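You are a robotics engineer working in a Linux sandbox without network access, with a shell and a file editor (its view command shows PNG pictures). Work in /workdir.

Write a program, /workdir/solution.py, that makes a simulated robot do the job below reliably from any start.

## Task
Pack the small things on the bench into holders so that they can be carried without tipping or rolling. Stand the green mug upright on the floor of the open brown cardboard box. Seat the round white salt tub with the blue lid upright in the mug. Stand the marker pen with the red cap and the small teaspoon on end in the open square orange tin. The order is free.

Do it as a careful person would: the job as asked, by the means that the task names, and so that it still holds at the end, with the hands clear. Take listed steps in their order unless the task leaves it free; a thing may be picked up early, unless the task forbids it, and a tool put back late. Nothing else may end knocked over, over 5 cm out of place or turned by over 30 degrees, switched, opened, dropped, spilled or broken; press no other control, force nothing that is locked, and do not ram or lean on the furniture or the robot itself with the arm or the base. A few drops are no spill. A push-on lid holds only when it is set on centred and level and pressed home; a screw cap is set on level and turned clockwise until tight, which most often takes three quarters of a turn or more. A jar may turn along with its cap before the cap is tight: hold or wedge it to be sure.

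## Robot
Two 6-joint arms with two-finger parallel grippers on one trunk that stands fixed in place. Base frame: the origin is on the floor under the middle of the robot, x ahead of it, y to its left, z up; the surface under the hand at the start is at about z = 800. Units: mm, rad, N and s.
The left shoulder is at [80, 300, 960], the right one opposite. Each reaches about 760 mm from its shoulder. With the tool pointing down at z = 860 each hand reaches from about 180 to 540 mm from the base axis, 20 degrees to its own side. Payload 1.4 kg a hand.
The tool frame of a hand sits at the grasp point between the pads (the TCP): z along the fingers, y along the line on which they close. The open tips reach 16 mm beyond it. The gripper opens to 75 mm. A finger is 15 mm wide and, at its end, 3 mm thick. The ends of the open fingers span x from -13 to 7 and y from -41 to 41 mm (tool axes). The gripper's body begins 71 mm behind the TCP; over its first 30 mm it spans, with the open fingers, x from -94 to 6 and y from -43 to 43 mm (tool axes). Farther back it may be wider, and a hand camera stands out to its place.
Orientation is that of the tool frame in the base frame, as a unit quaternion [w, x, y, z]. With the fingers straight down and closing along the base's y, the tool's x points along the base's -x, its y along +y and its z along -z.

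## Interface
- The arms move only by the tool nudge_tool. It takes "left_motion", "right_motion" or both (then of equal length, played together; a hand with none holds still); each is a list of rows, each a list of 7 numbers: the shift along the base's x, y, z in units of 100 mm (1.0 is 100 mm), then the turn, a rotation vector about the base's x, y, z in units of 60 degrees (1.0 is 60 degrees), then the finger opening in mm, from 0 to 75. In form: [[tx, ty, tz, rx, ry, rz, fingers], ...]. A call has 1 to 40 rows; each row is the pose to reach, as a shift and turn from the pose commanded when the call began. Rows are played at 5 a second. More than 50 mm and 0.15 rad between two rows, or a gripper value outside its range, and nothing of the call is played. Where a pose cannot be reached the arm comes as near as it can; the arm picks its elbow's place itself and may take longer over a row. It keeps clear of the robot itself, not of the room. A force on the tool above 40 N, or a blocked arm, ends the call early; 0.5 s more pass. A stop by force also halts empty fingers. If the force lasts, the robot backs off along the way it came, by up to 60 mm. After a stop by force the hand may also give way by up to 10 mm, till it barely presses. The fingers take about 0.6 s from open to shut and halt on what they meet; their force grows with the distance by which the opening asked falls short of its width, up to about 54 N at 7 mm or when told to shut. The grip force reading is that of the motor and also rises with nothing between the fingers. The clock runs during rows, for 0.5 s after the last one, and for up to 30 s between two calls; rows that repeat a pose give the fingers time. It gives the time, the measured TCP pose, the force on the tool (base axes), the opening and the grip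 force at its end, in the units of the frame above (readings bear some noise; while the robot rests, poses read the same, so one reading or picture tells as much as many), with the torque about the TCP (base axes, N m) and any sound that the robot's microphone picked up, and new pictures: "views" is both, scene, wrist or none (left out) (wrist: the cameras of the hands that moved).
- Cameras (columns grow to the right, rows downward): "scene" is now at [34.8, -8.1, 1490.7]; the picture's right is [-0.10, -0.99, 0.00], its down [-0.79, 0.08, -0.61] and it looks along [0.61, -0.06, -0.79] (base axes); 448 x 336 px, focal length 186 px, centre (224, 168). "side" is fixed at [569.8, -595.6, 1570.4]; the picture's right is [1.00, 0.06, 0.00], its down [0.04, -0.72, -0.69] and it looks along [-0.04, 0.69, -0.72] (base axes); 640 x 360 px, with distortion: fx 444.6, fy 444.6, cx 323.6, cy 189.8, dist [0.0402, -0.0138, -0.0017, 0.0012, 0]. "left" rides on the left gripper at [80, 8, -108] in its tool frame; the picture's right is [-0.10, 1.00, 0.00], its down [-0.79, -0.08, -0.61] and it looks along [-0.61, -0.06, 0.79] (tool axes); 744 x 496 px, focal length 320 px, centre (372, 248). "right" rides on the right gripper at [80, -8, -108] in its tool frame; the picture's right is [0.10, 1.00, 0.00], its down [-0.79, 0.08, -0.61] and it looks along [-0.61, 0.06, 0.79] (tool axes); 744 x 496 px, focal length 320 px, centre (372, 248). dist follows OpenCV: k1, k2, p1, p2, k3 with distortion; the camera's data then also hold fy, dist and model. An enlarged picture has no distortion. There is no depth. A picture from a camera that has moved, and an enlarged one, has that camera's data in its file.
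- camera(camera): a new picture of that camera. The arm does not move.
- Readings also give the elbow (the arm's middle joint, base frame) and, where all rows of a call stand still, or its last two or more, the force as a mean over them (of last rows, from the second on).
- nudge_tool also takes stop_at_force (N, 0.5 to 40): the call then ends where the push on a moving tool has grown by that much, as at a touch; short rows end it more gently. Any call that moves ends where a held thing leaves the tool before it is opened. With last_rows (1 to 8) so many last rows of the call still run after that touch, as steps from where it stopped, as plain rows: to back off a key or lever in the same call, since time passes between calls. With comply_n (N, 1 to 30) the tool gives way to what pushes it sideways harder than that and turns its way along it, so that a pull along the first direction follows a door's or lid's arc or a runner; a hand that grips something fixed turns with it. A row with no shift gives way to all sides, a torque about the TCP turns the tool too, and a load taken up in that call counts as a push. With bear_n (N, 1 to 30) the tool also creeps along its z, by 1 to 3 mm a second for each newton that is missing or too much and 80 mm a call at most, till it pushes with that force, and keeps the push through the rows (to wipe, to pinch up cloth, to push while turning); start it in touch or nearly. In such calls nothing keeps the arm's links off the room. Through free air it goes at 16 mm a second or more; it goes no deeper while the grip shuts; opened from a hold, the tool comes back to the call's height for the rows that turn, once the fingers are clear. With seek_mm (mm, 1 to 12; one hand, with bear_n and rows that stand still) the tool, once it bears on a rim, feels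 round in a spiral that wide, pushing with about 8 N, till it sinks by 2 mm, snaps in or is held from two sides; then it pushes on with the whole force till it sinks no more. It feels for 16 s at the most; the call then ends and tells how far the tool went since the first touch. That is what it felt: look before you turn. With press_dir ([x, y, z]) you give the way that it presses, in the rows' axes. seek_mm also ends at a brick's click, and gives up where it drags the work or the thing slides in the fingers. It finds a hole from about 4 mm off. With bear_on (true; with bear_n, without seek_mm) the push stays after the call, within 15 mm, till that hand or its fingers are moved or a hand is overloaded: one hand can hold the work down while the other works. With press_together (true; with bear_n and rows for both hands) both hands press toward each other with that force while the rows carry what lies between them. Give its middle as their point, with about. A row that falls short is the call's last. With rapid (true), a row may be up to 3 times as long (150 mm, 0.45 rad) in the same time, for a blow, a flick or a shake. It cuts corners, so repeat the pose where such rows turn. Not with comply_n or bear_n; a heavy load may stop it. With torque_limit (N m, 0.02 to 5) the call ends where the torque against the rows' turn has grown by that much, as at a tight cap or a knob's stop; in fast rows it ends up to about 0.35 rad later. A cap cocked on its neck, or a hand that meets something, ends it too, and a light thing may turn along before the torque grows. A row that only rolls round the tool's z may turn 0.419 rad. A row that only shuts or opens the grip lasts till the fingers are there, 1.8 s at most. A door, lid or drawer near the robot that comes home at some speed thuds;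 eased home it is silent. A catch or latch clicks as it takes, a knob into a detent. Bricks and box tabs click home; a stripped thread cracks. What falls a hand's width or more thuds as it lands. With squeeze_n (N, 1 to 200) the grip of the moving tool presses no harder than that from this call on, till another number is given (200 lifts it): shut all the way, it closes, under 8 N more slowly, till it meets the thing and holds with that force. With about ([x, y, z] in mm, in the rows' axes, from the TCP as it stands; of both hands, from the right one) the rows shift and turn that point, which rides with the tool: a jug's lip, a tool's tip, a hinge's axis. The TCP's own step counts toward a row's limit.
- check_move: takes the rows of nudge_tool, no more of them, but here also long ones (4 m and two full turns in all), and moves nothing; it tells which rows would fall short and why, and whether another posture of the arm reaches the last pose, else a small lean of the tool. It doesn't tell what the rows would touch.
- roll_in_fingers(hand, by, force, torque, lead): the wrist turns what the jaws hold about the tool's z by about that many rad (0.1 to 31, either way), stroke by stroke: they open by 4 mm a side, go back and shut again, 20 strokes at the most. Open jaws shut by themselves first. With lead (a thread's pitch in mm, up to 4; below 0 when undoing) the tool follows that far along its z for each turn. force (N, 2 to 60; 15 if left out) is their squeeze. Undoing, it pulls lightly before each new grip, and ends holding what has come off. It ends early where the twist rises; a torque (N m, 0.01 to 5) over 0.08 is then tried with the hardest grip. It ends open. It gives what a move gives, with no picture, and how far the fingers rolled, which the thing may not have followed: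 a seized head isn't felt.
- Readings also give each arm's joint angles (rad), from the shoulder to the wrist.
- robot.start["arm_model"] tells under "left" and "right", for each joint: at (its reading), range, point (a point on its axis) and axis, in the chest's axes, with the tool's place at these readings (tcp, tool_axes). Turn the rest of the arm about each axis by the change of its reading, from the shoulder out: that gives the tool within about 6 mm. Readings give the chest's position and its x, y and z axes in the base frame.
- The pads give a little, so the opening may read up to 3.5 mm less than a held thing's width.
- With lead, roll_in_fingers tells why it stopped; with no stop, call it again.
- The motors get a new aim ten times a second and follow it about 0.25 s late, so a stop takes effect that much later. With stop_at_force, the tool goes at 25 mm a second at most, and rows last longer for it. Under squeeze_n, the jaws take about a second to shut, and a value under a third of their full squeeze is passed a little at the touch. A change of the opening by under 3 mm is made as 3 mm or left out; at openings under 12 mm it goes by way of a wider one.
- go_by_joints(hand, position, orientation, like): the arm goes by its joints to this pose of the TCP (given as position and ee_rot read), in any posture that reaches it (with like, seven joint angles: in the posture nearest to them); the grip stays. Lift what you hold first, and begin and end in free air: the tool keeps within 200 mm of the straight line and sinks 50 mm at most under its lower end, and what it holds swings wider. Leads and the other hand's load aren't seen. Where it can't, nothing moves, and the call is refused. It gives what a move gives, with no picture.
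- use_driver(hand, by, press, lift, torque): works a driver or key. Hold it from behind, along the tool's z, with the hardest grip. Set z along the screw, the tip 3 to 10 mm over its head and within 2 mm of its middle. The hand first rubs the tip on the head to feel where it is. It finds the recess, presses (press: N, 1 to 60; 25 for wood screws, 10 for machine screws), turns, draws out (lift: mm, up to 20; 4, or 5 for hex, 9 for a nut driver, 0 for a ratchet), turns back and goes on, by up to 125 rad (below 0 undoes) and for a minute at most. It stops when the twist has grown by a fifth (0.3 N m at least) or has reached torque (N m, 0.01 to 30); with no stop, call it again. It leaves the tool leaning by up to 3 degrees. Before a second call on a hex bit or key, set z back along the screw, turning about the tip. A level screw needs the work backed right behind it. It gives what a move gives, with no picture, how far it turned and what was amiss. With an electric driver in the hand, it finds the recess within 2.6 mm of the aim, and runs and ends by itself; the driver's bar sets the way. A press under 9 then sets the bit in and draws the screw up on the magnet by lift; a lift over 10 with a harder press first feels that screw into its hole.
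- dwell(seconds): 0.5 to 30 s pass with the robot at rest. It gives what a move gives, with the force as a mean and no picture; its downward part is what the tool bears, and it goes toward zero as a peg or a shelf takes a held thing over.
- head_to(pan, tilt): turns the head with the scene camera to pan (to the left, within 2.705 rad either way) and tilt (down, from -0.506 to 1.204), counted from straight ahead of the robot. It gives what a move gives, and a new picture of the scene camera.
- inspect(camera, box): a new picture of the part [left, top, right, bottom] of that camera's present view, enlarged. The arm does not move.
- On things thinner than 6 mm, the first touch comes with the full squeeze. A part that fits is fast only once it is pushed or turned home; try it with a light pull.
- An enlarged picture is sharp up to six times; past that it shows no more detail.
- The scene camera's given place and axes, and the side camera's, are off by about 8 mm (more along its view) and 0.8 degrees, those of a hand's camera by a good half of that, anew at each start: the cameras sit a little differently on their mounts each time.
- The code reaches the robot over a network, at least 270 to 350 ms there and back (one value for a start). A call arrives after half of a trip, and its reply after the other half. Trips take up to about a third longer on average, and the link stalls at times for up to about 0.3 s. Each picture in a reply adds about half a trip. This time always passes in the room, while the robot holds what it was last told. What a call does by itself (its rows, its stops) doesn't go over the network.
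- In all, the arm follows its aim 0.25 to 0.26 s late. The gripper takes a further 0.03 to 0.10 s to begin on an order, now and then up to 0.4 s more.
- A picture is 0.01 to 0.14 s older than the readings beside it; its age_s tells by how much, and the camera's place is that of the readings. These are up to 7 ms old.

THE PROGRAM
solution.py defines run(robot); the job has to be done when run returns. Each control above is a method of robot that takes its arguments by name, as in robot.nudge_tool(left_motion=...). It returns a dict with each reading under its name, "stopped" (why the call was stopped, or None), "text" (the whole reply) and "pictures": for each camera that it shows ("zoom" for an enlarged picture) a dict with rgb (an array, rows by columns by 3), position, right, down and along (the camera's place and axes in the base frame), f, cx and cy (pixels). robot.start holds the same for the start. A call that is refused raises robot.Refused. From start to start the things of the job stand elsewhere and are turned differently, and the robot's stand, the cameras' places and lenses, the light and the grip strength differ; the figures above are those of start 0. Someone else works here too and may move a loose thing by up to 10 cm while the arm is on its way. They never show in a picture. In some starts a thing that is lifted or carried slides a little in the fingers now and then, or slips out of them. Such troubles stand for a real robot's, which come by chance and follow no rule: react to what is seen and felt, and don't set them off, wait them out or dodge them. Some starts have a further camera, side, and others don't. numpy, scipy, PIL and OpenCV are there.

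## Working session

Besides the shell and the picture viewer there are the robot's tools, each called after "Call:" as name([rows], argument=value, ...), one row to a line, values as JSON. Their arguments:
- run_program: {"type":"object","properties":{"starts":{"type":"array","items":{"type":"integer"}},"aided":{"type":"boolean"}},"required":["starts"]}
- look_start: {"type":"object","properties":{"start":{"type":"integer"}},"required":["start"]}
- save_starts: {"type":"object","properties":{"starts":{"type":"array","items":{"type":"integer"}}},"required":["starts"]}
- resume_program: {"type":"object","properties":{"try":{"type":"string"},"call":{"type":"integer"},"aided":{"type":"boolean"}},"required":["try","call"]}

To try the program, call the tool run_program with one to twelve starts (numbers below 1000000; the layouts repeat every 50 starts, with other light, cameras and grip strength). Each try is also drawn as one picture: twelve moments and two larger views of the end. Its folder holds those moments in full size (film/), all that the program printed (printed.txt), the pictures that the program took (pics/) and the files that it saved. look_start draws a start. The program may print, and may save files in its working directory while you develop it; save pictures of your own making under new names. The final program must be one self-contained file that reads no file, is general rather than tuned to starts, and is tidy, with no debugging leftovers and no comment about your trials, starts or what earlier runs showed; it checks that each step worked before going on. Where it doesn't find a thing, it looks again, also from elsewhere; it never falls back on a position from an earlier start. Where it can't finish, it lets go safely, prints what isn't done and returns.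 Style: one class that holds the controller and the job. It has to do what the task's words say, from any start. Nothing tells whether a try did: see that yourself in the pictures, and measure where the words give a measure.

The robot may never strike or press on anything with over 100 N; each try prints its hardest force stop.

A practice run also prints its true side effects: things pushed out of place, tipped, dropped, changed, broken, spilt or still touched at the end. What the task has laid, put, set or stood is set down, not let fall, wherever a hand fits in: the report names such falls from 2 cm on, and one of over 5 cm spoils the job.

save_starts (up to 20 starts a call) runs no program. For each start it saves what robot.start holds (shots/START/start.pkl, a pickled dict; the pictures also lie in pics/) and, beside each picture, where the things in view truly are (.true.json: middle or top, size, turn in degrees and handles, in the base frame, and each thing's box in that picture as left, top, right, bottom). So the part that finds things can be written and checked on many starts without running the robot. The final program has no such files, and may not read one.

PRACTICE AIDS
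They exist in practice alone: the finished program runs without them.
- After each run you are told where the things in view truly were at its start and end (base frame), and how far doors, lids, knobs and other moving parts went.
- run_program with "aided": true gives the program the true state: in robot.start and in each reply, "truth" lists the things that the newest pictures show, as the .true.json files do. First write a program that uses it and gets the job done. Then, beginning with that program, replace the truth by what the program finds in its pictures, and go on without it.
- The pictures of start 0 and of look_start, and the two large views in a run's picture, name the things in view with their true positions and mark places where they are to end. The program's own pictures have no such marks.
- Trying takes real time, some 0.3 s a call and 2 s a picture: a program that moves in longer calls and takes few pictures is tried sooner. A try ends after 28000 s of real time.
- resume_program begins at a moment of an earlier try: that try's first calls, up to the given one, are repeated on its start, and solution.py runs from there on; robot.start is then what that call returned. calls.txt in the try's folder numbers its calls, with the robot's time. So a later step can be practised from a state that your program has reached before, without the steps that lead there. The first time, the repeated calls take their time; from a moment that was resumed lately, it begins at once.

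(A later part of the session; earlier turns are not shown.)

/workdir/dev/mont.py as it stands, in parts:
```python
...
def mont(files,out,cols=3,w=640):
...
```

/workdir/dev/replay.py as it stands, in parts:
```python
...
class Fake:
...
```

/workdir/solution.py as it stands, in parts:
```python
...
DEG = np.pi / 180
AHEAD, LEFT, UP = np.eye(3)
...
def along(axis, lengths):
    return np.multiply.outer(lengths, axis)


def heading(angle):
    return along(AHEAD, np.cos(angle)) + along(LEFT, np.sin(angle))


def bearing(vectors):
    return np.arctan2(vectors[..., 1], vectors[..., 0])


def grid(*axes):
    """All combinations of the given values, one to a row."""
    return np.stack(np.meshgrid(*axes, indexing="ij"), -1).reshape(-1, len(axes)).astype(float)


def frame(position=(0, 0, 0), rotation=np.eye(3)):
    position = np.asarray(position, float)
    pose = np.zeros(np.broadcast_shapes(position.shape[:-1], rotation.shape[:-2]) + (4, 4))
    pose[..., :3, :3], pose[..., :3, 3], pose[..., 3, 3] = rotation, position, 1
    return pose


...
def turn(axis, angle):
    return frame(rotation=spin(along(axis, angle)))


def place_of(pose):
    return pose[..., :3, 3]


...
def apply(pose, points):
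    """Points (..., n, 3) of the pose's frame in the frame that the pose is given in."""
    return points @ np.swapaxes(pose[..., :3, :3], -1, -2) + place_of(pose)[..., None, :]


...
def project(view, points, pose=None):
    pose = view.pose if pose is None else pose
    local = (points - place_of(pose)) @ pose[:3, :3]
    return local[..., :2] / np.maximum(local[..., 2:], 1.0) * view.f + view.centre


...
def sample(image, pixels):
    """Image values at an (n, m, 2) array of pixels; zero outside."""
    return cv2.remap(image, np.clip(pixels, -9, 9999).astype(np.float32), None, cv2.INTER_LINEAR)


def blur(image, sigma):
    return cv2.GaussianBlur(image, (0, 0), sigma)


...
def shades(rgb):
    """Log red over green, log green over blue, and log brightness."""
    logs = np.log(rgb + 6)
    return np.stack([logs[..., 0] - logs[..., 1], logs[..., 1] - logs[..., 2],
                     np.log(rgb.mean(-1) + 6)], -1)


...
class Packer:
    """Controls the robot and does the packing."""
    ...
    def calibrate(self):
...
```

```bash
cd /workdir; cat dev/src/20_views.py; cat dev/src/60_base.py
```

```text
# ---------------------------------------------------------------------------------- pictures

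MAP_CORNER = np.array([170.0, -640.0, BENCH])
MAP_SHAPE = (820, 1240)


def camera_pose(picture):
    axes = np.array([picture["right"], picture["down"], picture["along"]], float).T
    return frame(picture["position"], Rotation.from_matrix(axes).as_matrix())


def make_view(picture, pose):
    rgb = np.asarray(picture["rgb"], np.float32)
    return Bunch(rgb=rgb, pose=pose, f=picture["f"], seen=np.ones(rgb.shape[:2], np.float32),
                 centre=np.array([picture["cx"], picture["cy"]]) - 0.5, colours=None)


def project(view, points, pose=None):
    pose = view.pose if pose is None else pose
    local = (points - place_of(pose)) @ pose[:3, :3]
    return local[..., :2] / np.maximum(local[..., 2:], 1.0) * view.f + view.centre


def sight_lines(view, pixels):
    """Directions of pixels in the camera's own frame."""
    slopes = (np.asarray(pixels, float) - view.centre) / view.f
    return np.concatenate([slopes, np.ones_like(slopes[..., :1])], -1)


def meet_level(pose, lines, level=BENCH):
    rays = lines @ pose[:3, :3].T
    return place_of(pose) + rays * (level - pose[2, 3]) / np.minimum(rays[..., 2:], -1e-3)


def sample(image, pixels):
    """Image values at an (n, m, 2) array of pixels; zero outside."""
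    return cv2.remap(image, np.clip(pixels, -9, 9999).astype(np.float32), None, cv2.INTER_LINEAR)


def blur(image, sigma):
    return cv2.GaussianBlur(image, (0, 0), sigma)


def blur_within(image, mask, sigma):
    return blur(image * mask, sigma) / (blur(mask, sigma) + 1e-4)


def shades(rgb):
    """Log red over green, log green over blue, and log brightness."""
    logs = np.log(rgb + 6)
    return np.stack([logs[..., 0] - logs[..., 1], logs[..., 1] - logs[..., 2],
                     np.log(rgb.mean(-1) + 6)], -1)


def wood_shade(views):
    """The shades of the bare bench as one camera renders it."""
    core = grid(np.arange(360, 800, 8), np.arange(-400, 400, 8), [BENCH])[None]
    found = np.concatenate([shades(sample(blur(v.rgb, 1.5) * v.seen[..., None],
                                          project(v, core)))[0] for v in views])
    found = found[(found[:, 0] > 0.02) & (found[:, 1] > 0.02)]
    return np.median(found[found[:, 2] > np.percentile(found[:, 2], 30)], axis=0)


def map_points(rows=slice(None), columns=slice(None)):
    x, y = np.meshgrid(np.arange(MAP_SHAPE[0])[rows], np.arange(MAP_SHAPE[1])[columns],
                       indexing="ij")
    return MAP_CORNER + np.stack([x, y, 0 * x], -1)


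def grain(view, points, usable=True):
    """The wood grain at bench points, evened to unit contrast, and where it shows."""
    pixels = project(view, points)
    rgb = sample(blur(view.rgb, 0.5), pixels)
    tone = shades(blur(rgb, 1.5)) - view.wood
    bare = (usable & (sample(view.seen, pixels) > 0.99) & (abs(tone[..., 0]) < 0.07)
            & (abs(tone[..., 1] + 0.02) < 0.15) & (tone[..., 2] > -0.8))
    bare = cv2.erode(bare.astype(np.float32), np.ones((5, 5)))
    grey = np.log(rgb.mean(-1) + 6)
    fine = (blur_within(grey, bare, 0.8) - blur_within(grey, bare, 2.5)) * bare
    return fine / (np.sqrt(blur_within(fine * fine, bare, 6)) + 0.002), bare


def match_grain(view, bench_map, reach, spacing):
    """Pixels of a hand picture and the bench points whose grain they show."""
    half, eye = 18, place_of(view.pose)
    radius = min(2.6 * (eye[2] - BENCH), 420)
    low = np.maximum(eye[:2] - MAP_CORNER[:2] - radius, 0).astype(int)
    points = map_points(*(slice(at, at + max(int(2 * radius), 50)) for at in low))
    pattern, bare = grain(view, points, norm(points[..., :2] - eye[:2]) < radius)
    cover = cv2.blur(bare, (2 * half + 1,) * 2)[half:-half:spacing, half:-half:spacing]
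    padded = np.pad(bench_map, reach)
    seen, found = [], []
    for i, j in np.argwhere(cover > 0.6) * spacing:
        size, (a, b) = 2 * half + 1, low + (i, j)
        score = cv2.matchTemplate(padded[a:a + size + 2 * reach, b:b + size + 2 * reach],
                                  pattern[i:i + size, j:j + size], cv2.TM_CCORR) / size ** 2
        u, v = np.unravel_index(score.argmax(), score.shape)
        if min(u, v) > 0 and max(u, v) < 2 * reach and score[u, v] > 0.13:
            before, after = score[[u - 1, u], [v, v - 1]], score[[u + 1, u], [v, v + 1]]
            peak = (u, v) + (before - after) / (2 * (before + after - 2 * score[u, v]) - 1e-9)
            seen.append(points[i + half, j + half])
            found.append(seen[-1] + np.append(peak - reach, 0))
    return project(view, np.reshape(seen, (-1, 3))), np.reshape(found, (-1, 3))


def register(view, bench_map, reach):
    """Match a hand picture to the map from its rough pose: (pixels, bench points) or None."""
    view = Bunch(**vars(view))
    lens = np.array([[view.f, 0, view.centre[0]], [0, view.f, view.centre[1]], [0, 0, 1]])
    spacing = int(np.clip((view.pose[2, 3] - BENCH) / 12, 9, 22))
    for reach, tolerance in ((reach, 2.5), (7, 1.5), (4, 1.0)):
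        pixels, points = match_grain(view, bench_map, reach, spacing)
        if len(pixels) < 25:
            return None
        agree = cv2.findHomography(pixels, points[:, :2], cv2.RANSAC, tolerance)[1][:, 0] > 0
        if agree.sum() < 15:
            return None
        pixels, points, start = pixels[agree], points[agree], inverse(view.pose)
        vector, shift = cv2.solvePnPRefineLM(points, pixels, lens, None,
                                             cv2.Rodrigues(start[:3, :3])[0], start[:3, 3:].copy())
        view.pose = inverse(frame(shift[:, 0], spin(vector[:, 0])))
    return (pixels, points) if agree.mean() > 0.7 and len(pixels) >= 30 else None


def slopes_of(function, steps):
    """A function's value at zero and its derivatives there."""
    value = function(0 * steps)
    return value, np.stack([(function(step) - value) / step.sum() for step in np.diag(steps)], -1)


def find_fingertip(grey, guess):
    """The middle of a finger's last few rows of pixels; the finger is dark and points up."""
    left, top = np.round(guess).astype(int) - 40
    window = cv2.resize(blur(grey[top:top + 80, left:left + 80], 0.6), None, fx=4, fy=4)
    level = (np.percentile(window, 3) + np.median(window)) / 2
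    _, labels, stats, _ = cv2.connectedComponentsWithStats((window < level).astype(np.uint8))
    finger = 1 + np.argmax(stats[1:, cv2.CC_STAT_AREA])
    rows, columns = np.nonzero(labels[:stats[finger, cv2.CC_STAT_TOP] + 24] == finger)
    return np.array([left + (columns.mean() - 1.5) / 4, top + (rows.mean() - 1.5) / 4])


# ----------------------------------------------------------------------------------- the job

FINGERTIPS = np.array([[5.9, -39.5, 14.0], [5.9, 39.5, 14.0]])
WORK_AREA = grid([215, 900], [-560, 500], [BENCH, BENCH + 90])
HEAD_ZOOM = 1050.0


class Packer:
    """Controls the robot and does the packing."""

    def __init__(self, robot):
        self.robot, self.state = robot, robot.start
        self.hands = {
            hand: Bunch(opening=WIDE_OPEN, load=0.0, wood=None, sightings=[], model=None,
                        held=None, grip=None,
                        mount=inverse(self.reading(hand)) @ camera_pose(self.state["pictures"][hand]))
            for hand in SIDE}
        self.head = self.overview = self.bench_map = None
        self.poses = {}

    # ---- readings and plain moves

    def call(self, control, **arguments):
        reply = getattr(self.robot, control)(**arguments)
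        if "left_position" in reply:
            self.state = reply
        return reply

    def reading(self, hand):
        w, x, y, z = self.state[hand + "_ee_rot"]
        return frame(self.state[hand + "_position"], Rotation.from_quat([x, y, z, w]).as_matrix())

    def error(self, hand, readings):
        """The learnt step from tool poses as read to where they truly are."""
        model = self.hands[hand].model
        if model is None:
            return np.zeros(readings.shape[:-2] + (6,))
        terms, angles = error_terms(hand, readings, self.hands[hand].load)
        return terms @ model.faults + likeness(angles, model.angles) @ model.rest

    def tool(self, hand):
        reading = self.reading(hand)
        return nudged(reading, self.error(hand, reading))

    def as_read(self, hand, poses, rounds=3):
        readings = poses
        for _ in range(rounds):
            readings = nudged(poses, -self.error(hand, readings))
        return readings

    def nudge(self, hand, steps, **options):
        rows = np.asarray(steps) / ([100] * 3 + [np.pi / 3] * 3)
        rows = [row + [float(self.hands[hand].opening)] for row in rows.tolist()]
        return self.call("nudge_tool", **{hand + "_motion": rows}, **options)

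    def follow(self, hand, path, pace):
        """Run along a dense path of true poses at pace mm a row; False if the arm was stopped."""
        path = self.as_read(hand, path)
        steps = step_to(path[1:], path[:-1])
        rows = np.maximum(norm(steps[:, :3]) / pace, norm(steps[:, 3:]) / min(pace / 250, 0.13))
        rows = np.append(0, np.cumsum(rows + 1e-6))
        count = int(np.ceil(rows[-1])) + 2
        speeds = np.minimum(np.minimum(np.arange(count), np.arange(count)[::-1]) + 1, 3)
        at = np.interp(np.cumsum(speeds) / speeds.sum() * rows[-1], rows, np.arange(len(rows)))
        index = np.minimum(at.astype(int), len(steps) - 1)
        poses = nudged(path[index], steps[index] * (at - index)[:, None])
        start = path[0]
        for first in range(0, count, 22):
            part = poses[first:first + 22]
            if self.nudge(hand, step_to(part, start))["stopped"]:
                return False
            start = part[-1]
        return True

    # ---- pictures

    def head_view(self, points):
        """An enlarged head picture, stitched from as many tiles as it takes to show the points."""
        head = self.head
        height, width = head.seen.shape
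        pixels = np.clip(project(head, points), 0, [width - 1, height - 1])
        scale = min(HEAD_ZOOM / head.f, 6.0)
        tile = np.array([width, height]) / scale
        counts = 1 + np.maximum(np.ceil((np.ptp(pixels, axis=0) - tile) / (0.96 * tile)), 0)
        size = tile * (1 + 0.96 * (counts - 1))
        corner = (pixels.min(0) + pixels.max(0) - size) / 2
        centre, canvas = (head.centre - corner) * scale, tuple((size * scale).astype(int))
        total = 0
        for index in grid(np.arange(counts[0]), np.arange(counts[1])):
            low = np.clip(corner + 0.5 + 0.96 * tile * index, 0, [width, height] - tile)
            box = np.append(low, low + tile).tolist()
            picture = self.call("inspect", camera="scene", box=box)["pictures"]["zoom"]
            part = make_view(picture, head.pose)
            ratio = head.f * scale / part.f
            warp = np.column_stack([np.eye(2) * ratio, centre - ratio * part.centre])
            total = total + cv2.warpAffine(np.dstack([part.rgb, part.seen]), warp, canvas)
        return Bunch(rgb=total[..., :3] / np.maximum(total[..., 3:], 1e-3), pose=head.pose,
                     f=head.f * scale, centre=centre, wood=head.wood, colours=None,
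                     seen=(total[..., 3] > 0.5).astype(np.float32))

    def hand_view(self, hand):
        """A hand picture, placed by the readings and the error model."""
        picture = self.call("camera", camera=hand)["pictures"][hand]
        mount = self.hands[hand].mount
        reading = camera_pose(picture) @ inverse(mount)
        view = make_view(picture, None)
        view.hand, view.reading, view.wood = hand, reading, self.hands[hand].wood
        self.place_view(view)
        return view

    def place_view(self, view):
        state = self.hands[view.hand]
        tool = nudged(view.reading, self.error(view.hand, view.reading))
        view.pose = tool @ shifted(state.mount, getattr(state, "mount_error", (0, 0, 0)))

    # ---- calibration

    def anchor(self, view, reach=16):
        """Fix a hand picture's pose by the wood grain and learn from it, where that works."""
        match = register(view, self.bench_map, reach)
        if match is None:
            return False
        state = self.hands[view.hand]
        pixels, points = (part[::len(part) // 100 + 1] for part in match)
        terms, angles = error_terms(view.hand, view.reading, state.load)
        state.sightings.append(Bunch(
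            view=view, pixels=pixels, lines=apply(inverse(self.head.pose), points), terms=terms,
            angles=angles, error=self.error(view.hand, view.reading)))
        self.adjust([view.hand], head_free=False)
        return True

    def adjust(self, hands, head_free):
        """Find the hand poses, and the head camera's if it is free, that best explain all matches."""
        def covariance(sightings):
            terms = np.concatenate([one.terms for one in sightings])
            angles = np.array([one.angles for one in sightings])
            shared = likeness(angles, angles) + 0.06 * np.eye(len(angles))
            return terms @ terms.T + np.kron(shared, np.diag(UNEXPLAINED))

        def camera(one, step=0):
            state = self.hands[one.view.hand]
            return nudged(one.view.reading, one.error + step) @ shifted(state.mount, state.mount_error)

        def misfit(one, step):
            points = meet_level(nudged(self.head.pose, head_step + step[:6]), one.lines)
            return (project(one.view, points, camera(one, step[6:])) - one.pixels).ravel() / 0.6

        groups = [self.hands[hand].sightings for hand in hands]
        sightings, head_step = sum(groups, []), np.zeros(6)
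        head_spread = np.repeat([6, 0.6 * DEG], 3) * (1 if head_free else 1e-4)
        priors = [np.linalg.inv(covariance(group)) for group in groups]
        prior = block_diag(np.diag(head_spread ** -2.0), *priors)
        for _ in range(4):
            normal = prior.copy()
            pull = -prior @ np.concatenate([head_step] + [one.error for one in sightings])
            for number, one in enumerate(sightings, 1):
                value, slopes = slopes_of(lambda step: misfit(one, step),
                                          np.tile(np.repeat([1e-2, 1e-5], 3), 2))
                index = np.r_[:6, 6 * number:6 * number + 6]
                normal[np.ix_(index, index)] += slopes.T @ slopes
                pull[index] -= slopes.T @ value
            steps = np.linalg.solve(normal, pull).reshape(-1, 6)
            head_step = head_step + steps[0]
            for one, step in zip(sightings, steps[1:]):
                one.error = one.error + step
        self.head.pose = self.overview.pose = nudged(self.head.pose, head_step)
        for one in sightings:
            one.view.pose = camera(one)
        for hand, group, weight in zip(hands, groups, priors):
            weights = weight @ np.concatenate([one.error for one in group])
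            self.hands[hand].model = Bunch(
                faults=np.concatenate([one.terms for one in group]).T @ weights,
                angles=np.array([one.angles for one in group]),
                rest=weights.reshape(-1, 6) * UNEXPLAINED)

    def find_mount_error(self, hand, views):
        """How far the camera sits from its nominal place, judged by where the fingertips show."""
        mount, view = self.hands[hand].mount, views[0]
        grey = np.percentile([one.rgb.mean(-1) for one in views], 75, axis=0).astype(np.float32)
        tips = [find_fingertip(grey, guess) for guess in project(view, FINGERTIPS, mount)]
        lines = unit(sight_lines(view, tips) @ mount[:3, :3].T)
        across = np.eye(3) - lines[:, :, None] * lines[:, None, :]
        eye = np.linalg.solve(across.sum(0), np.einsum("nij,nj->i", across, FINGERTIPS))
        return eye - place_of(mount)

    def calibrate_hand(self, hand):
        side, state, views = SIDE[hand], self.hands[hand], []
        for x, y, yaw, lean in ((420, 240, -10, 5), (420, 170, 35, 12), (560, 80, -25, 25),
                                (340, -10, -100, 15), (420, 200, -20, 30)):
            self.travel(hand, tool_pose([x, side * y, BENCH + 185], side * yaw * DEG, lean * DEG))
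            views.append(self.hand_view(hand))
        self.park(hand)
        state.mount_error, state.wood = self.find_mount_error(hand, views), wood_shade(views)
        for _ in range(2):
            for view in list(views):
                view.wood = state.wood
                self.place_view(view)
                if self.anchor(view, reach=40 if state.model else 75):
                    views = [other for other in views if other is not view]

    def calibrate(self):
        for hand in SIDE:
            start = self.tool(hand)
            self.follow(hand, line(start, shifted(start, 95 * UP)), 30)
            self.park(hand)
        picture = self.call("head_to", pan=0.0, tilt=0.95)["pictures"]["scene"]
        self.head = make_view(picture, camera_pose(picture))
        self.head.wood = wood_shade([self.head])
        self.overview = self.head_view(WORK_AREA)
        self.bench_map = grain(self.overview, map_points())[0]
        for hand in SIDE:
            self.calibrate_hand(hand)
        self.adjust(list(SIDE), head_free=True)
        self.bench_map = grain(self.overview, map_points())[0]
```

```bash
cd /workdir; cat dev/collect.py dev/wrap.py dev/replay.py dev/lay.py dev/mont.py
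```

```text
    def travel(self, hand, goal):
        self.follow(hand, line(self.tool(hand), goal), 40)

    def park(self, hand):
        self.travel(hand, tool_pose([230, 430 * SIDE[hand], 1070], 35 * DEG * SIDE[hand], 30 * DEG))


def line(a, b):
    return nudged(a, np.linspace(0, 1, 20)[:, None] * step_to(b, a))


def run(robot):
    job = Packer(robot); job.calibrate(); run.job = job
    for h, s in job.hands.items(): print(h, s.mount_error, [len(o.pixels) for o in s.sightings], s.wood)
    return job


# DEV WRAPPER
import pickle as _pk, sys as _sys, time as _time, traceback as _tb
_run = run
class _Proxy:
    def __init__(s, robot):
        s._r = robot; s.start = robot.start; s.Refused = robot.Refused; s.log = [('start', {}, s._pack(robot.start))]
    def _pack(s, o):
        o = dict(o)
        if o.get('pictures'):
            o['pictures'] = {c: dict(p, rgb=cv2.imencode('.png', np.asarray(p['rgb'], np.uint8))[1]) for c, p in o['pictures'].items()}
        return o
    def __getattr__(s, n):
        def f(**k):
            try: o = getattr(s._r, n)(**k)
            except s.Refused as e:
                s.log.append((n, k, str(e))); raise
            s.log.append((n, k, s._pack(o)))
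            if o.get('stopped') or 'out of reach' in o['text']: print('!!', len(s.log) - 1, o.get('stopped'), [l[:160] for l in o['text'].split('\n') if 'out of reach' in l])
            return o
        return f
def run(robot):
    np.set_printoptions(precision=1, suppress=True, linewidth=200)
    p = _Proxy(robot); so = _sys.stdout; _sys.stdout = out = open('out.txt', 'w'); t = _time.process_time()
    try: _run(p)
    except Exception: _tb.print_exc(file=out); print('CRASH', _tb.format_exc()[-300:], file=so)
    finally:
        print('cpu', _time.process_time() - t); _sys.stdout = so; out.close(); _pk.dump(p.log, open('log.pkl', 'wb'))
import pickle,cv2,numpy as np
def unpack(o):
    o=dict(o)
    if o.get('pictures'):o['pictures']={c:dict(p,rgb=cv2.imdecode(p['rgb'],1) if p['rgb'].ndim<3 else p['rgb']) for c,p in o['pictures'].items()}
    return o
class End(BaseException):pass
class Fake:
    class Refused(Exception):pass
    def __init__(s,d,upto=10**9):
        s.log=pickle.load(open(d+'/log.pkl','rb'));s.start=unpack(s.log[0][2]);s.i=0;s.upto=upto
    def __getattr__(s,n):
        def f(**k):
            s.i+=1
            if s.i>=min(len(s.log),s.upto) or s.log[s.i][0]!=n:raise End(f'{s.i} {n}')
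            if isinstance(s.log[s.i][2],str):raise s.Refused(s.log[s.i][2])
            return unpack(s.log[s.i][2])
        return f
import json,glob,pickle,sys,os
names=['mug','box for folded bags','salt tub','marker pen','black tea tin','teaspoon']
def truth(s):
    T={}
    for f in glob.glob(f'/workdir/shots/{s}/pics/*.true.json'):
        for t in json.load(open(f))['things']:
            T.setdefault(t['name'],t)
    return T
if __name__=='__main__':
  for s in sorted(map(int,os.listdir('/workdir/shots'))):
    T=truth(s)
    d=pickle.load(open(f'/workdir/shots/{s}/start.pkl','rb'))
    print(s,list(d['pictures']),d['left_position'],d['right_position'],d['chest position'],d['head pan, tilt'],[round(p['f']) for p in d['pictures'].values()])
    for n,t in T.items():
        if 'centre' in t and 'size' in t: print('    ',n,t['centre'],t['size'],t['yaw'],t['foot_top_z'])
import cv2,numpy as np,sys
def mont(files,out,cols=3,w=640):
    ims=[]
    for f in files:
        im=cv2.imread(f) if isinstance(f,str) else f
        if im is None: continue
        im=cv2.resize(im,(w,int(im.shape[0]*w/im.shape[1])),interpolation=cv2.INTER_CUBIC if w>im.shape[1] else cv2.INTER_AREA)
        if isinstance(f,str): cv2.putText(im,f[-38:],(3,12),0,0.4,(0,255,255),1)
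        ims.append(im)
    h=max(i.shape[0] for i in ims)
    ims=[np.pad(i,((0,h-i.shape[0]),(0,0),(0,0))) for i in ims]
    while len(ims)%cols: ims.append(np.zeros_like(ims[0]))
    cv2.imwrite(out,np.vstack([np.hstack(ims[i:i+cols]) for i in range(0,len(ims),cols)]))
if __name__=='__main__':
    mont(sys.argv[4:],sys.argv[1],int(sys.argv[2]),int(sys.argv[3]))
```

```bash
cd /workdir; cat > dev/cache.py <<'E'
import sys,pickle,glob,importlib.util,numpy as np,cv2,os
sys.path.insert(0,'/workdir/dev');sys.path.insert(0,'/workdir')
from replay import *
import solution as S
os.makedirs('/workdir/dev/cache',exist_ok=True)
for d in sorted(glob.glob('/workdir/runs/00[67]_*')):
    f=Fake(d);job=S.Packer(f);job.calibrate()
    T={}
    for n,k,o in f.log:
        if isinstance(o,dict):
            tr=o.get('truth')
            if tr:
                for t in (tr if isinstance(tr,list) else tr.get('things',[])):
                    T.setdefault(t['name'],t)
    views=[job.overview]+[s.view for h in job.hands.values() for s in h.sightings]
    for v in views: v.rgb=v.rgb.round().astype(np.uint8); v.seen=v.seen.astype(np.uint8)
    s=d.split('start')[1]
    pickle.dump(dict(views=views,truth=T,mount={h:(x.mount,x.mount_error) for h,x in job.hands.items()}),open(f'/workdir/dev/cache/{s}.pkl','wb'))
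    print(s,{h:x.mount_error.round(1) for h,x in job.hands.items()},job.overview.rgb.shape,list(T)[:3])
E
python3 dev/cache.py
```

```text
0 {'left': array([-1.2,  2.7,  0.6]), 'right': array([-5.8, -3.4,  4.5])} (981, 2168, 3) ['mug', 'bag box', 'salt tub']
31 {'left': array([-2.1,  3.7,  0.2]), 'right': array([ 8. , -0.6,  2. ])} (981, 2168, 3) ['mug', 'salt tub', 'marker pen']
1 {'left': array([ 2.7,  2.2, -8.7]), 'right': array([-3.2, -2.8,  1.3])} (981, 2168, 3) ['mug', 'bag box', 'salt tub']
10 {'left': array([2.8, 0.4, 0.8]), 'right': array([-0.8,  0.7,  1.8])} (981, 2168, 3) ['mug', 'salt tub', 'marker pen']
12 {'left': array([ 4.4,  0.3, -0.6]), 'right': array([-8.4,  2.5,  9.2])} (981, 2168, 3) ['mug', 'bag box', 'salt tub']
14 {'left': array([ 0.8, -1.9,  3.8]), 'right': array([ 3.8, -0.8, -2.8])} (981, 2168, 3) ['mug', 'bag box', 'salt tub']
2 {'left': array([-6.6, -1.6, -4.1]), 'right': array([-2. ,  4.2,  5.6])} (981, 2168, 3) ['mug', 'bag box', 'salt tub']
21 {'left': array([ 3.4,  2.5, -2.4]), 'right': array([-0. , -0.3,  3.9])} (981, 2168, 3) ['mug', 'bag box', 'salt tub']
3 {'left': array([0.3, 3.8, 2.6]), 'right': array([-0.8, -2.6,  2. ])} (981, 2168, 3) ['mug', 'bag box', 'salt tub']
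33 {'left': array([-2. , -3.8,  7.2]), 'right': array([ 2.1,  2.2, -7.7])} (981, 2168, 3) ['mug', 'bag box', 'salt tub']
6 {'left': array([-6.4, -2. , 17.2]), 'right': array([-3.3,  1.6,  7.5])} (981, 2168, 3) ['mug', 'bag box', 'salt tub']
7 {'left': array([ 3.1, -4.5, -0.8]), 'right': array([ 9.5, -0.2, -7.6])} (981, 2168, 3) ['mug', 'bag box', 'salt tub']
```

```bash
cd /workdir; cat > /tmp/a.py <<'E'
import sys,pickle,cv2,numpy as np
sys.path.insert(0,'/workdir/dev')
from mont import mont
c=pickle.load(open('dev/cache/6.pkl','rb'))
v=c['views']
cv2.imwrite('/tmp/o.png',cv2.resize(v[0].rgb[...,::-1],None,fx=.7,fy=.7,interpolation=cv2.INTER_AREA))
mont([np.ascontiguousarray(x.rgb[...,::-1]) for x in v[1:]],'/tmp/h.png',4,480)
for n,t in c['truth'].items():
    if n in('mug','salt tub','marker pen','teaspoon','black tea tin','box for folded bags'): print(t)
E
python3 /tmp/a.py
```

```text
{'name': 'mug', 'centre': [529.0, -71.0, 847.0], 'size': [116.0, 78.0, 95.0], 'yaw': 176.0, 'tilt': 0, 'foot_top_z': [800.0, 895.0], 'handles': [[476.0, -67.0, 855.0]]}
{'name': 'salt tub', 'centre': [399.0, 206.0, 861.0], 'size': [58.0, 58.0, 122.0], 'yaw': 179.0, 'tilt': 0, 'foot_top_z': [800.0, 922.0]}
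{'name': 'marker pen', 'centre': [324.0, -137.0, 809.0], 'size': [135.0, 20.0, 18.0], 'yaw': 116.0, 'tilt': 0, 'foot_top_z': [800.0, 818.0]}
{'name': 'black tea tin', 'centre': [533.0, -201.0, 856.0], 'size': [74.0, 74.0, 113.0], 'yaw': -4.0, 'tilt': 0, 'foot_top_z': [800.0, 913.0]}
{'name': 'teaspoon', 'centre': [289.0, -346.0, 807.0], 'size': [140.0, 29.0, 14.0], 'yaw': -77.0, 'tilt': 0, 'foot_top_z': [800.0, 814.0], 'handles': [[285.0, -327.0, 807.0]]}
{'name': 'box for folded bags', 'centre': [541.0, 161.0, 845.0], 'size': [170.0, 190.0, 90.0], 'yaw': -1.0, 'tilt': 0, 'foot_top_z': [800.0, 890.0]}
```

View /tmp/o.png

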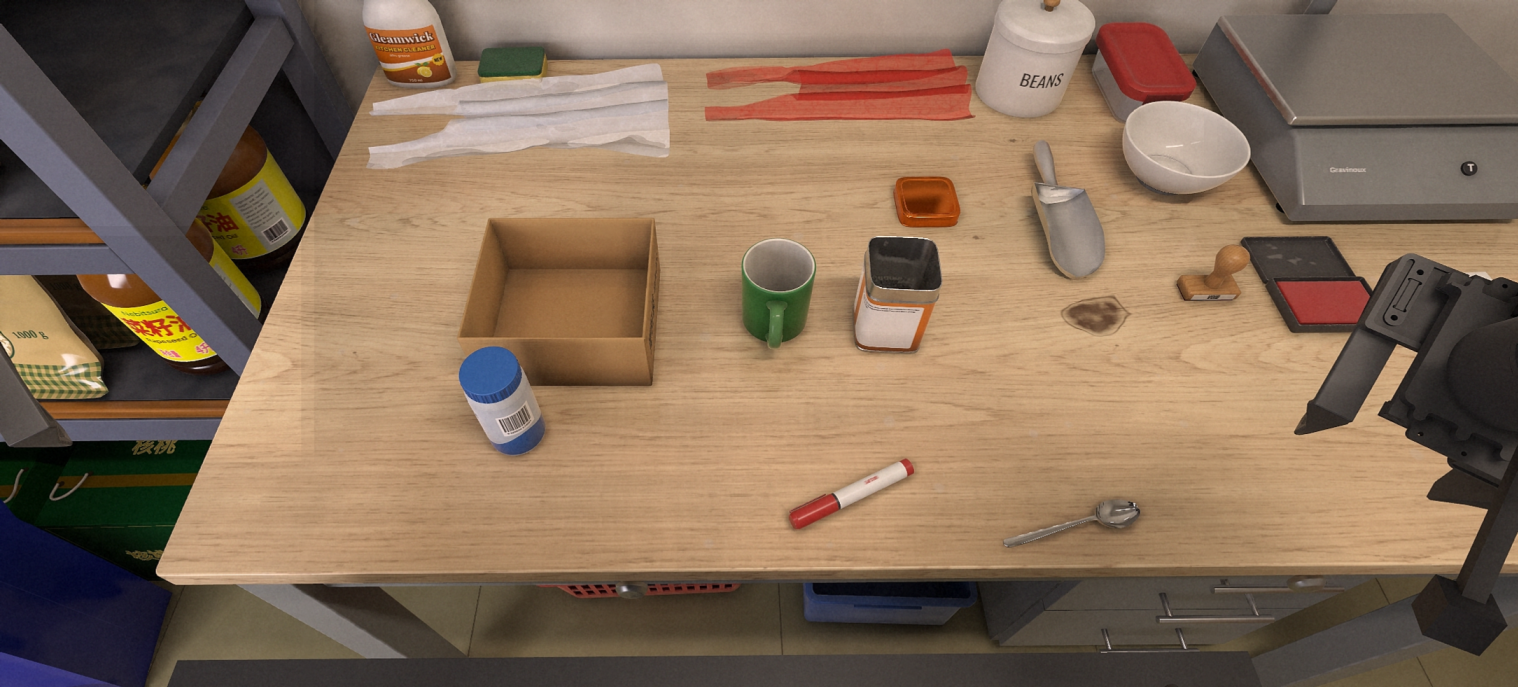

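View /tmp/h.png

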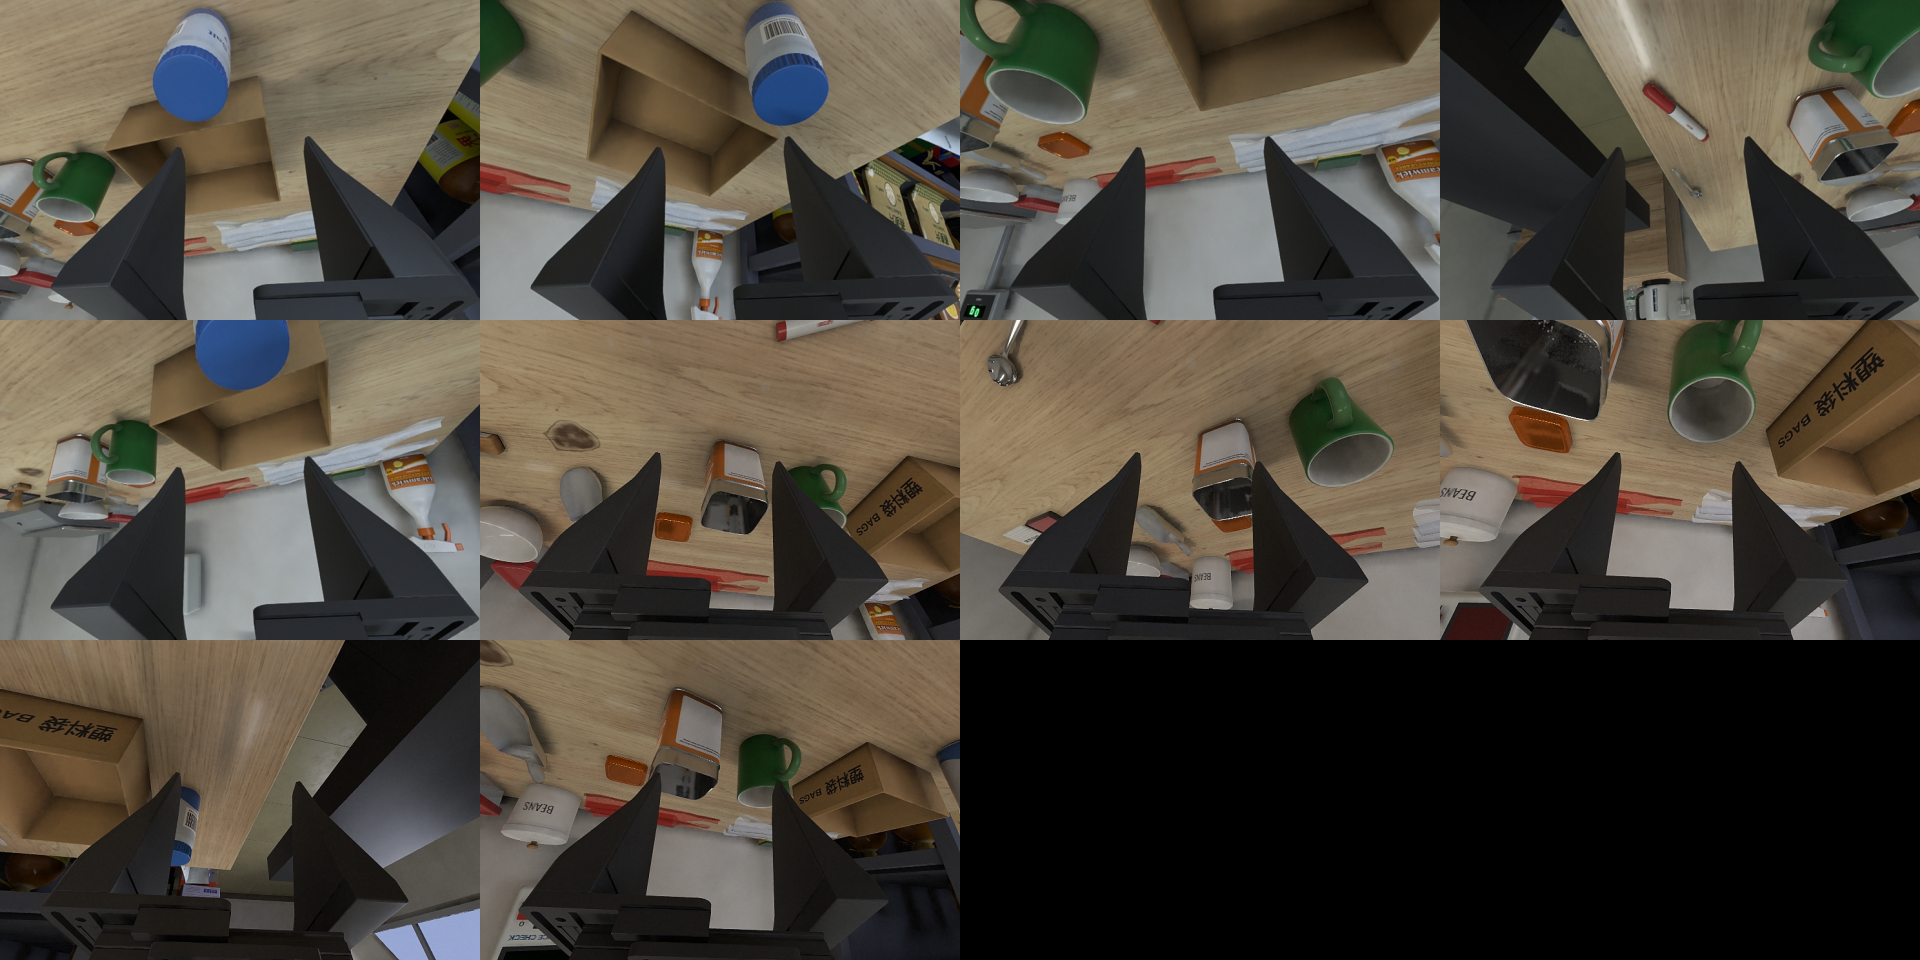

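```bash
cd /workdir; python3 -c "import matplotlib; print(matplotlib.__version__)"; cat > /tmp/a.py <<'E'
import sys,pickle,cv2,numpy as np,glob
sys.path.insert(0,'/workdir/dev');sys.path.insert(0,'/workdir')
from solution import *
from mont import mont
out={}
crops=[]
for f in sorted(glob.glob('dev/cache/*.pkl')):
    c=pickle.load(open(f,'rb'));T=c['truth']
    def P(n,off=0):
        t=T[n];p=frame([*t['centre'][:2],800])@turn(UP,t['yaw']*DEG);return p@frame([off,0,0])
    v=c['views'][0]
    row=[]
    for n,o,z in(('mug',-19,50),('salt tub',0,60),('black tea tin',0,56),('marker pen',0,9),('teaspoon',0,7)):
        u=project(v,apply(P(n,o),np.array([[0,0,z]])))[0].astype(int)
        row.append(np.pad(v.rgb,((120,120),(120,120),(0,0)))[u[1]:u[1]+240,u[0]:u[0]+240,::-1])
    crops.append(np.vstack(row))
    print(f,[x.wood.round(2) for x in (c['views'][0],c['views'][1],c['views'][-1])])
cv2.imwrite('/tmp/c.png',np.hstack(crops[:8]))
E
python3 /tmp/a.py
```

```text
dev/cache/0.pkl [array([0.14, 0.24, 4.49], dtype=float32), array([0.19, 0.26, 4.72], dtype=float32), array([0.16, 0.23, 4.65], dtype=float32)]
dev/cache/1.pkl [array([0.17, 0.25, 4.95], dtype=float32), array([0.15, 0.22, 4.85], dtype=float32), array([0.13, 0.19, 4.86], dtype=float32)]
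dev/cache/10.pkl [array([0.15, 0.29, 4.79], dtype=float32), array([0.19, 0.31, 4.78], dtype=float32), array([0.13, 0.27, 4.82], dtype=float32)]
dev/cache/12.pkl [array([0.14, 0.23, 4.81], dtype=float32), array([0.15, 0.23, 4.79], dtype=float32), array([0.18, 0.22, 4.8 ], dtype=float32)]
dev/cache/14.pkl [array([0.18, 0.23, 4.78], dtype=float32), array([0.17, 0.22, 4.81], dtype=float32), array([0.2 , 0.24, 4.74], dtype=float32)]
dev/cache/2.pkl [array([0.18, 0.29, 4.75], dtype=float32), array([0.19, 0.31, 4.71], dtype=float32), array([0.18, 0.3 , 4.99], dtype=float32)]
dev/cache/21.pkl [array([0.28, 0.31, 4.68], dtype=float32), array([0.17, 0.24, 4.74], dtype=float32), array([0.16, 0.26, 4.61], dtype=float32)]
dev/cache/3.pkl [array([0.17, 0.26, 4.87], dtype=float32), array([0.17, 0.25, 4.73], dtype=float32), array([0.16, 0.24, 4.83], dtype=float32)]
dev/cache/31.pkl [array([0.13, 0.19, 4.96], dtype=float32), array([0.13, 0.19, 4.85], dtype=float32), array([0.12, 0.17, 4.93], dtype=float32)]
dev/cache/33.pkl [array([0.15, 0.25, 4.95], dtype=float32), array([0.18, 0.29, 4.88], dtype=float32), array([0.19, 0.29, 5.14], dtype=float32)]
dev/cache/6.pkl [array([0.22, 0.29, 4.78], dtype=float32), array([0.1 , 0.21, 4.85], dtype=float32), array([0.16, 0.25, 4.66], dtype=float32)]
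dev/cache/7.pkl [array([0.15, 0.22, 4.88], dtype=float32), array([0.14, 0.21, 4.87], dtype=float32), array([0.18, 0.23, 4.87], dtype=float32)]Traceback (most recent call last):
  File "<string>", line 1, in <module>
    import matplotlib; print(matplotlib.__version__)
    ^^^^^^^^^^^^^^^^^
ModuleNotFoundError: No module named 'matplotlib'
```

View /tmp/c.png

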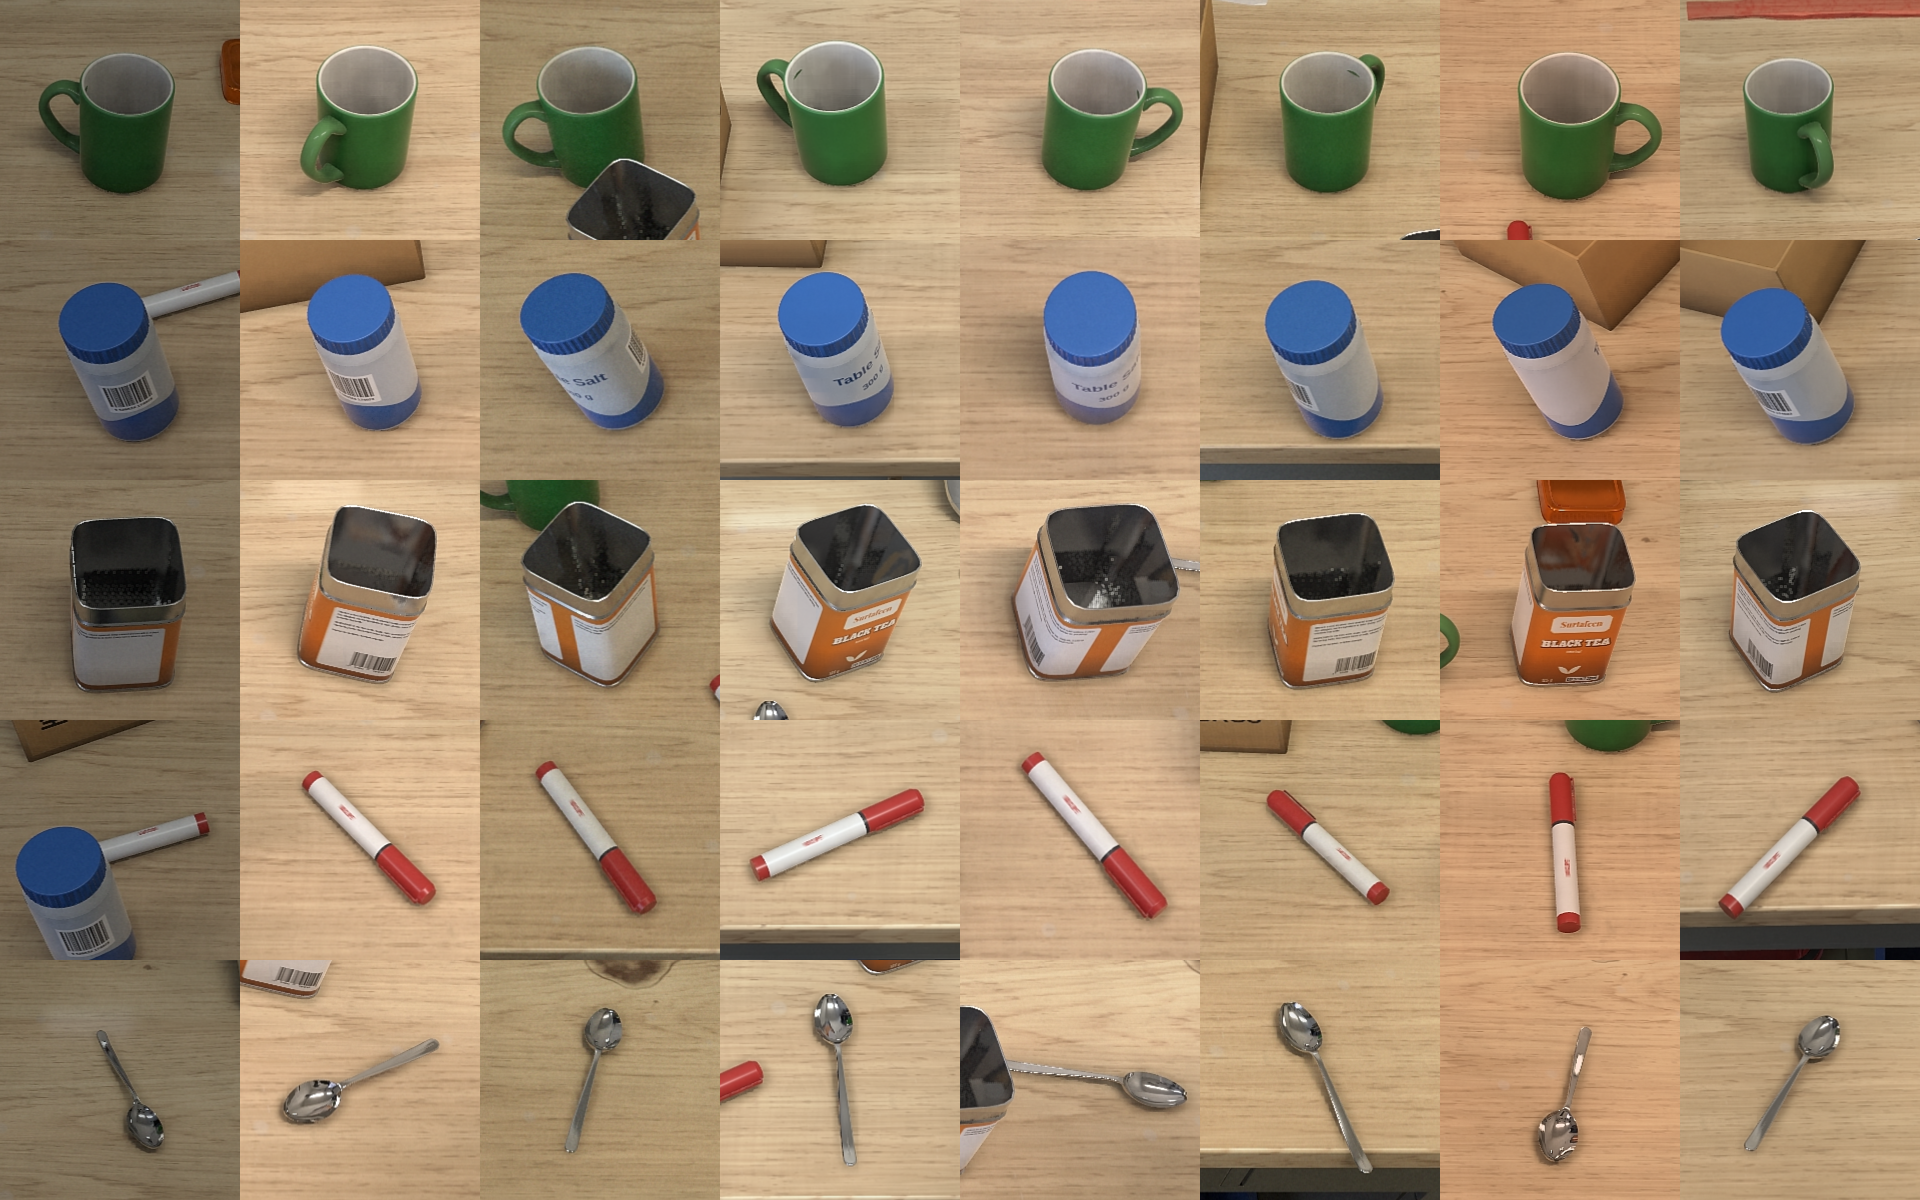

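```bash
cd /workdir; cat > dev/data.py <<'E'
import sys,pickle,cv2,numpy as np,glob
sys.path.insert(0,'/workdir/dev');sys.path.insert(0,'/workdir')
from solution import *
from mont import mont
np.set_printoptions(precision=2,suppress=True,linewidth=200)
NAMES={'mug':'mug','tub':'salt tub','tin':'black tea tin','pen':'marker pen','spoon':'teaspoon','box':'box for folded bags'}
def true_pose(t,n):
    return frame([*t['centre'][:2],t['foot_top_z'][0]])@turn(UP,t['yaw']*DEG)@frame([-19 if n=='mug' else 0,0,0])
STARTS=sorted(int(f.split('/')[-1][:-4]) for f in glob.glob('/workdir/dev/cache/*.pkl'))
def load(s):
    c=pickle.load(open(f'/workdir/dev/cache/{s}.pkl','rb'))
    for v in c['views']: v.rgb=v.rgb.astype(np.float32); v.seen=v.seen.astype(np.float32)
    c['poses']={n:true_pose(c['truth'][m],n) for n,m in NAMES.items()}
    return c
E
cat > /tmp/a.py <<'E'
import sys;sys.path.insert(0,'/workdir/dev')
from data import *
R={}
crops=[]
for s in STARTS:
    c=load(s);v=c['views'][0];P=c['poses'];tone=shades(blur(v.rgb,0.8))-v.wood
    def add(k,p): R.setdefault(k,[]).append(sample(tone,project(v,p)[None])[0])
    def facing(n,r,zs):
        o=place_of(P[n]);a=bearing(place_of(v.pose)-o)
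        g=grid(np.linspace(-1.3,1.3,20),zs);return o+r*heading(a+g[:,0])+along(UP,g[:,1])
    add('green',facing('mug',39,np.arange(8,85,5)))
    add('mugin',apply(P['mug'],grid(np.arange(-22,23,4),np.arange(-22,23,4),[95])))
    add('lidtop',apply(P['tub'],grid(np.arange(-16,17,4),np.arange(-16,17,4),[122])))
    add('lidside',facing('tub',29,[112,116]))
    add('band',facing('tub',28,[10,15,20]))
    add('tubwhite',facing('tub',28,[70,80,90]))
    add('tinin',apply(P['tin'],grid(np.arange(-26,27,4),np.arange(-26,27,4),[113])))
    add('tinside',facing('tin',36,np.arange(12,85,5)))
    add('card',apply(P['box'],grid(np.arange(-60,61,8),np.arange(-80,81,8),[90])))
    add('cardside',facing('box',75,np.arange(20,80,5)))
    add('pen+',apply(P['pen'],grid(np.arange(30,55,2),[-4,0,4],[9])))
    add('pen-',apply(P['pen'],grid(-np.arange(30,55,2),[-4,0,4],[9])))
    add('bowl',apply(P['spoon'],grid(np.arange(38,62,2),np.arange(-8,9,2),[8])))
    add('handle',apply(P['spoon'],grid(np.arange(-65,0,2),[-1,0,1],[5])))
    add('wood',apply(P['spoon'],grid(np.arange(-65,65,2),[-35,-25,25,35],[0])))
    add('woodbox',apply(P['box'],np.vstack([grid([-90,90],np.arange(-80,80,4),[0])])))
    if len(crops)<6:
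        u=project(v,apply(P['tin'],np.array([[0,0,100.]])))[0].astype(int)
        crops.append((255*(v.rgb[u[1]-80:u[1]+80,u[0]-80:u[0]+80,::-1]/255)**.6).astype(np.uint8))
for k,x in R.items():
    a=np.vstack(x);print(k.ljust(9),*[np.percentile(a[:,i],[2,15,50,85,98]) for i in range(3)])
mont(crops,'/tmp/c.png',3,400)
E
python3 /tmp/a.py
```

```text
green     [-0.84 -0.78 -0.58 -0.07  0.  ] [-0.04  0.02  0.37  0.45  0.5 ] [-1.06 -0.87 -0.63 -0.08  0.2 ]
mugin     [-0.15 -0.12 -0.1  -0.09 -0.08] [-0.22 -0.19 -0.16 -0.15 -0.13] [-0.32 -0.15  0.    0.15  0.31]
lidtop    [-0.77 -0.74 -0.69 -0.66 -0.11] [-0.79 -0.77 -0.75 -0.72 -0.25] [-0.26 -0.22 -0.15  0.    0.09]
lidside   [-0.71 -0.61 -0.35 -0.09  0.09] [-0.83 -0.76 -0.61 -0.18  0.09] [-0.72 -0.55 -0.16  0.28  0.41]
band      [-0.49 -0.35 -0.15 -0.    0.03] [-0.75 -0.64 -0.36 -0.03  0.02] [-0.59 -0.5  -0.21  0.1   0.33]
tubwhite  [-0.25 -0.18 -0.13 -0.07  0.01] [-0.45 -0.32 -0.24 -0.15  0.02] [-0.24  0.01  0.15  0.32  0.46]
tinin     [-0.16 -0.14 -0.12 -0.05  0.2 ] [-0.25 -0.21 -0.19 -0.14  0.02] [-1.5  -1.03 -0.72 -0.47 -0.28]
tinside   [-0.14 -0.1  -0.07  0.35  0.46] [-0.28 -0.22 -0.16  0.35  0.62] [-0.42 -0.17  0.21  0.4   0.5 ]
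card      [0.07 0.1  0.13 0.15 0.17] [0.09 0.14 0.17 0.21 0.24] [-0.72 -0.45 -0.21 -0.02  0.11]
cardside  [0.04 0.06 0.1  0.13 0.15] [0.06 0.11 0.16 0.2  0.23] [-0.53 -0.29 -0.09  0.05  0.18]
pen+      [-0.73  0.17  0.83  0.9   1.02] [-0.77 -0.22 -0.16 -0.06  0.01] [-0.55 -0.38 -0.27 -0.14 -0.02]
pen-      [-0.15 -0.14 -0.12  0.    0.08] [-0.25 -0.23 -0.21 -0.03 -0.  ] [-0.26  0.1   0.45  0.59  0.65]
bowl      [-0.16 -0.13 -0.11 -0.07  0.01] [-0.26 -0.21 -0.17 -0.13  0.01] [-0.55 -0.29 -0.05  0.17  0.51]
handle    [-0.14 -0.11 -0.02  0.01  0.03] [-0.22 -0.18 -0.02  0.01  0.02] [-0.53 -0.15  0.01  0.22  0.44]
wood      [-0.04 -0.02 -0.    0.01  0.02] [-0.04 -0.02 -0.01  0.    0.02] [-0.22  0.14  0.23  0.4   0.45]
woodbox   [-0.39 -0.    0.08  0.15  0.17] [-0.62 -0.    0.11  0.21  0.24] [-0.72 -0.55 -0.18  0.12  0.32]
```

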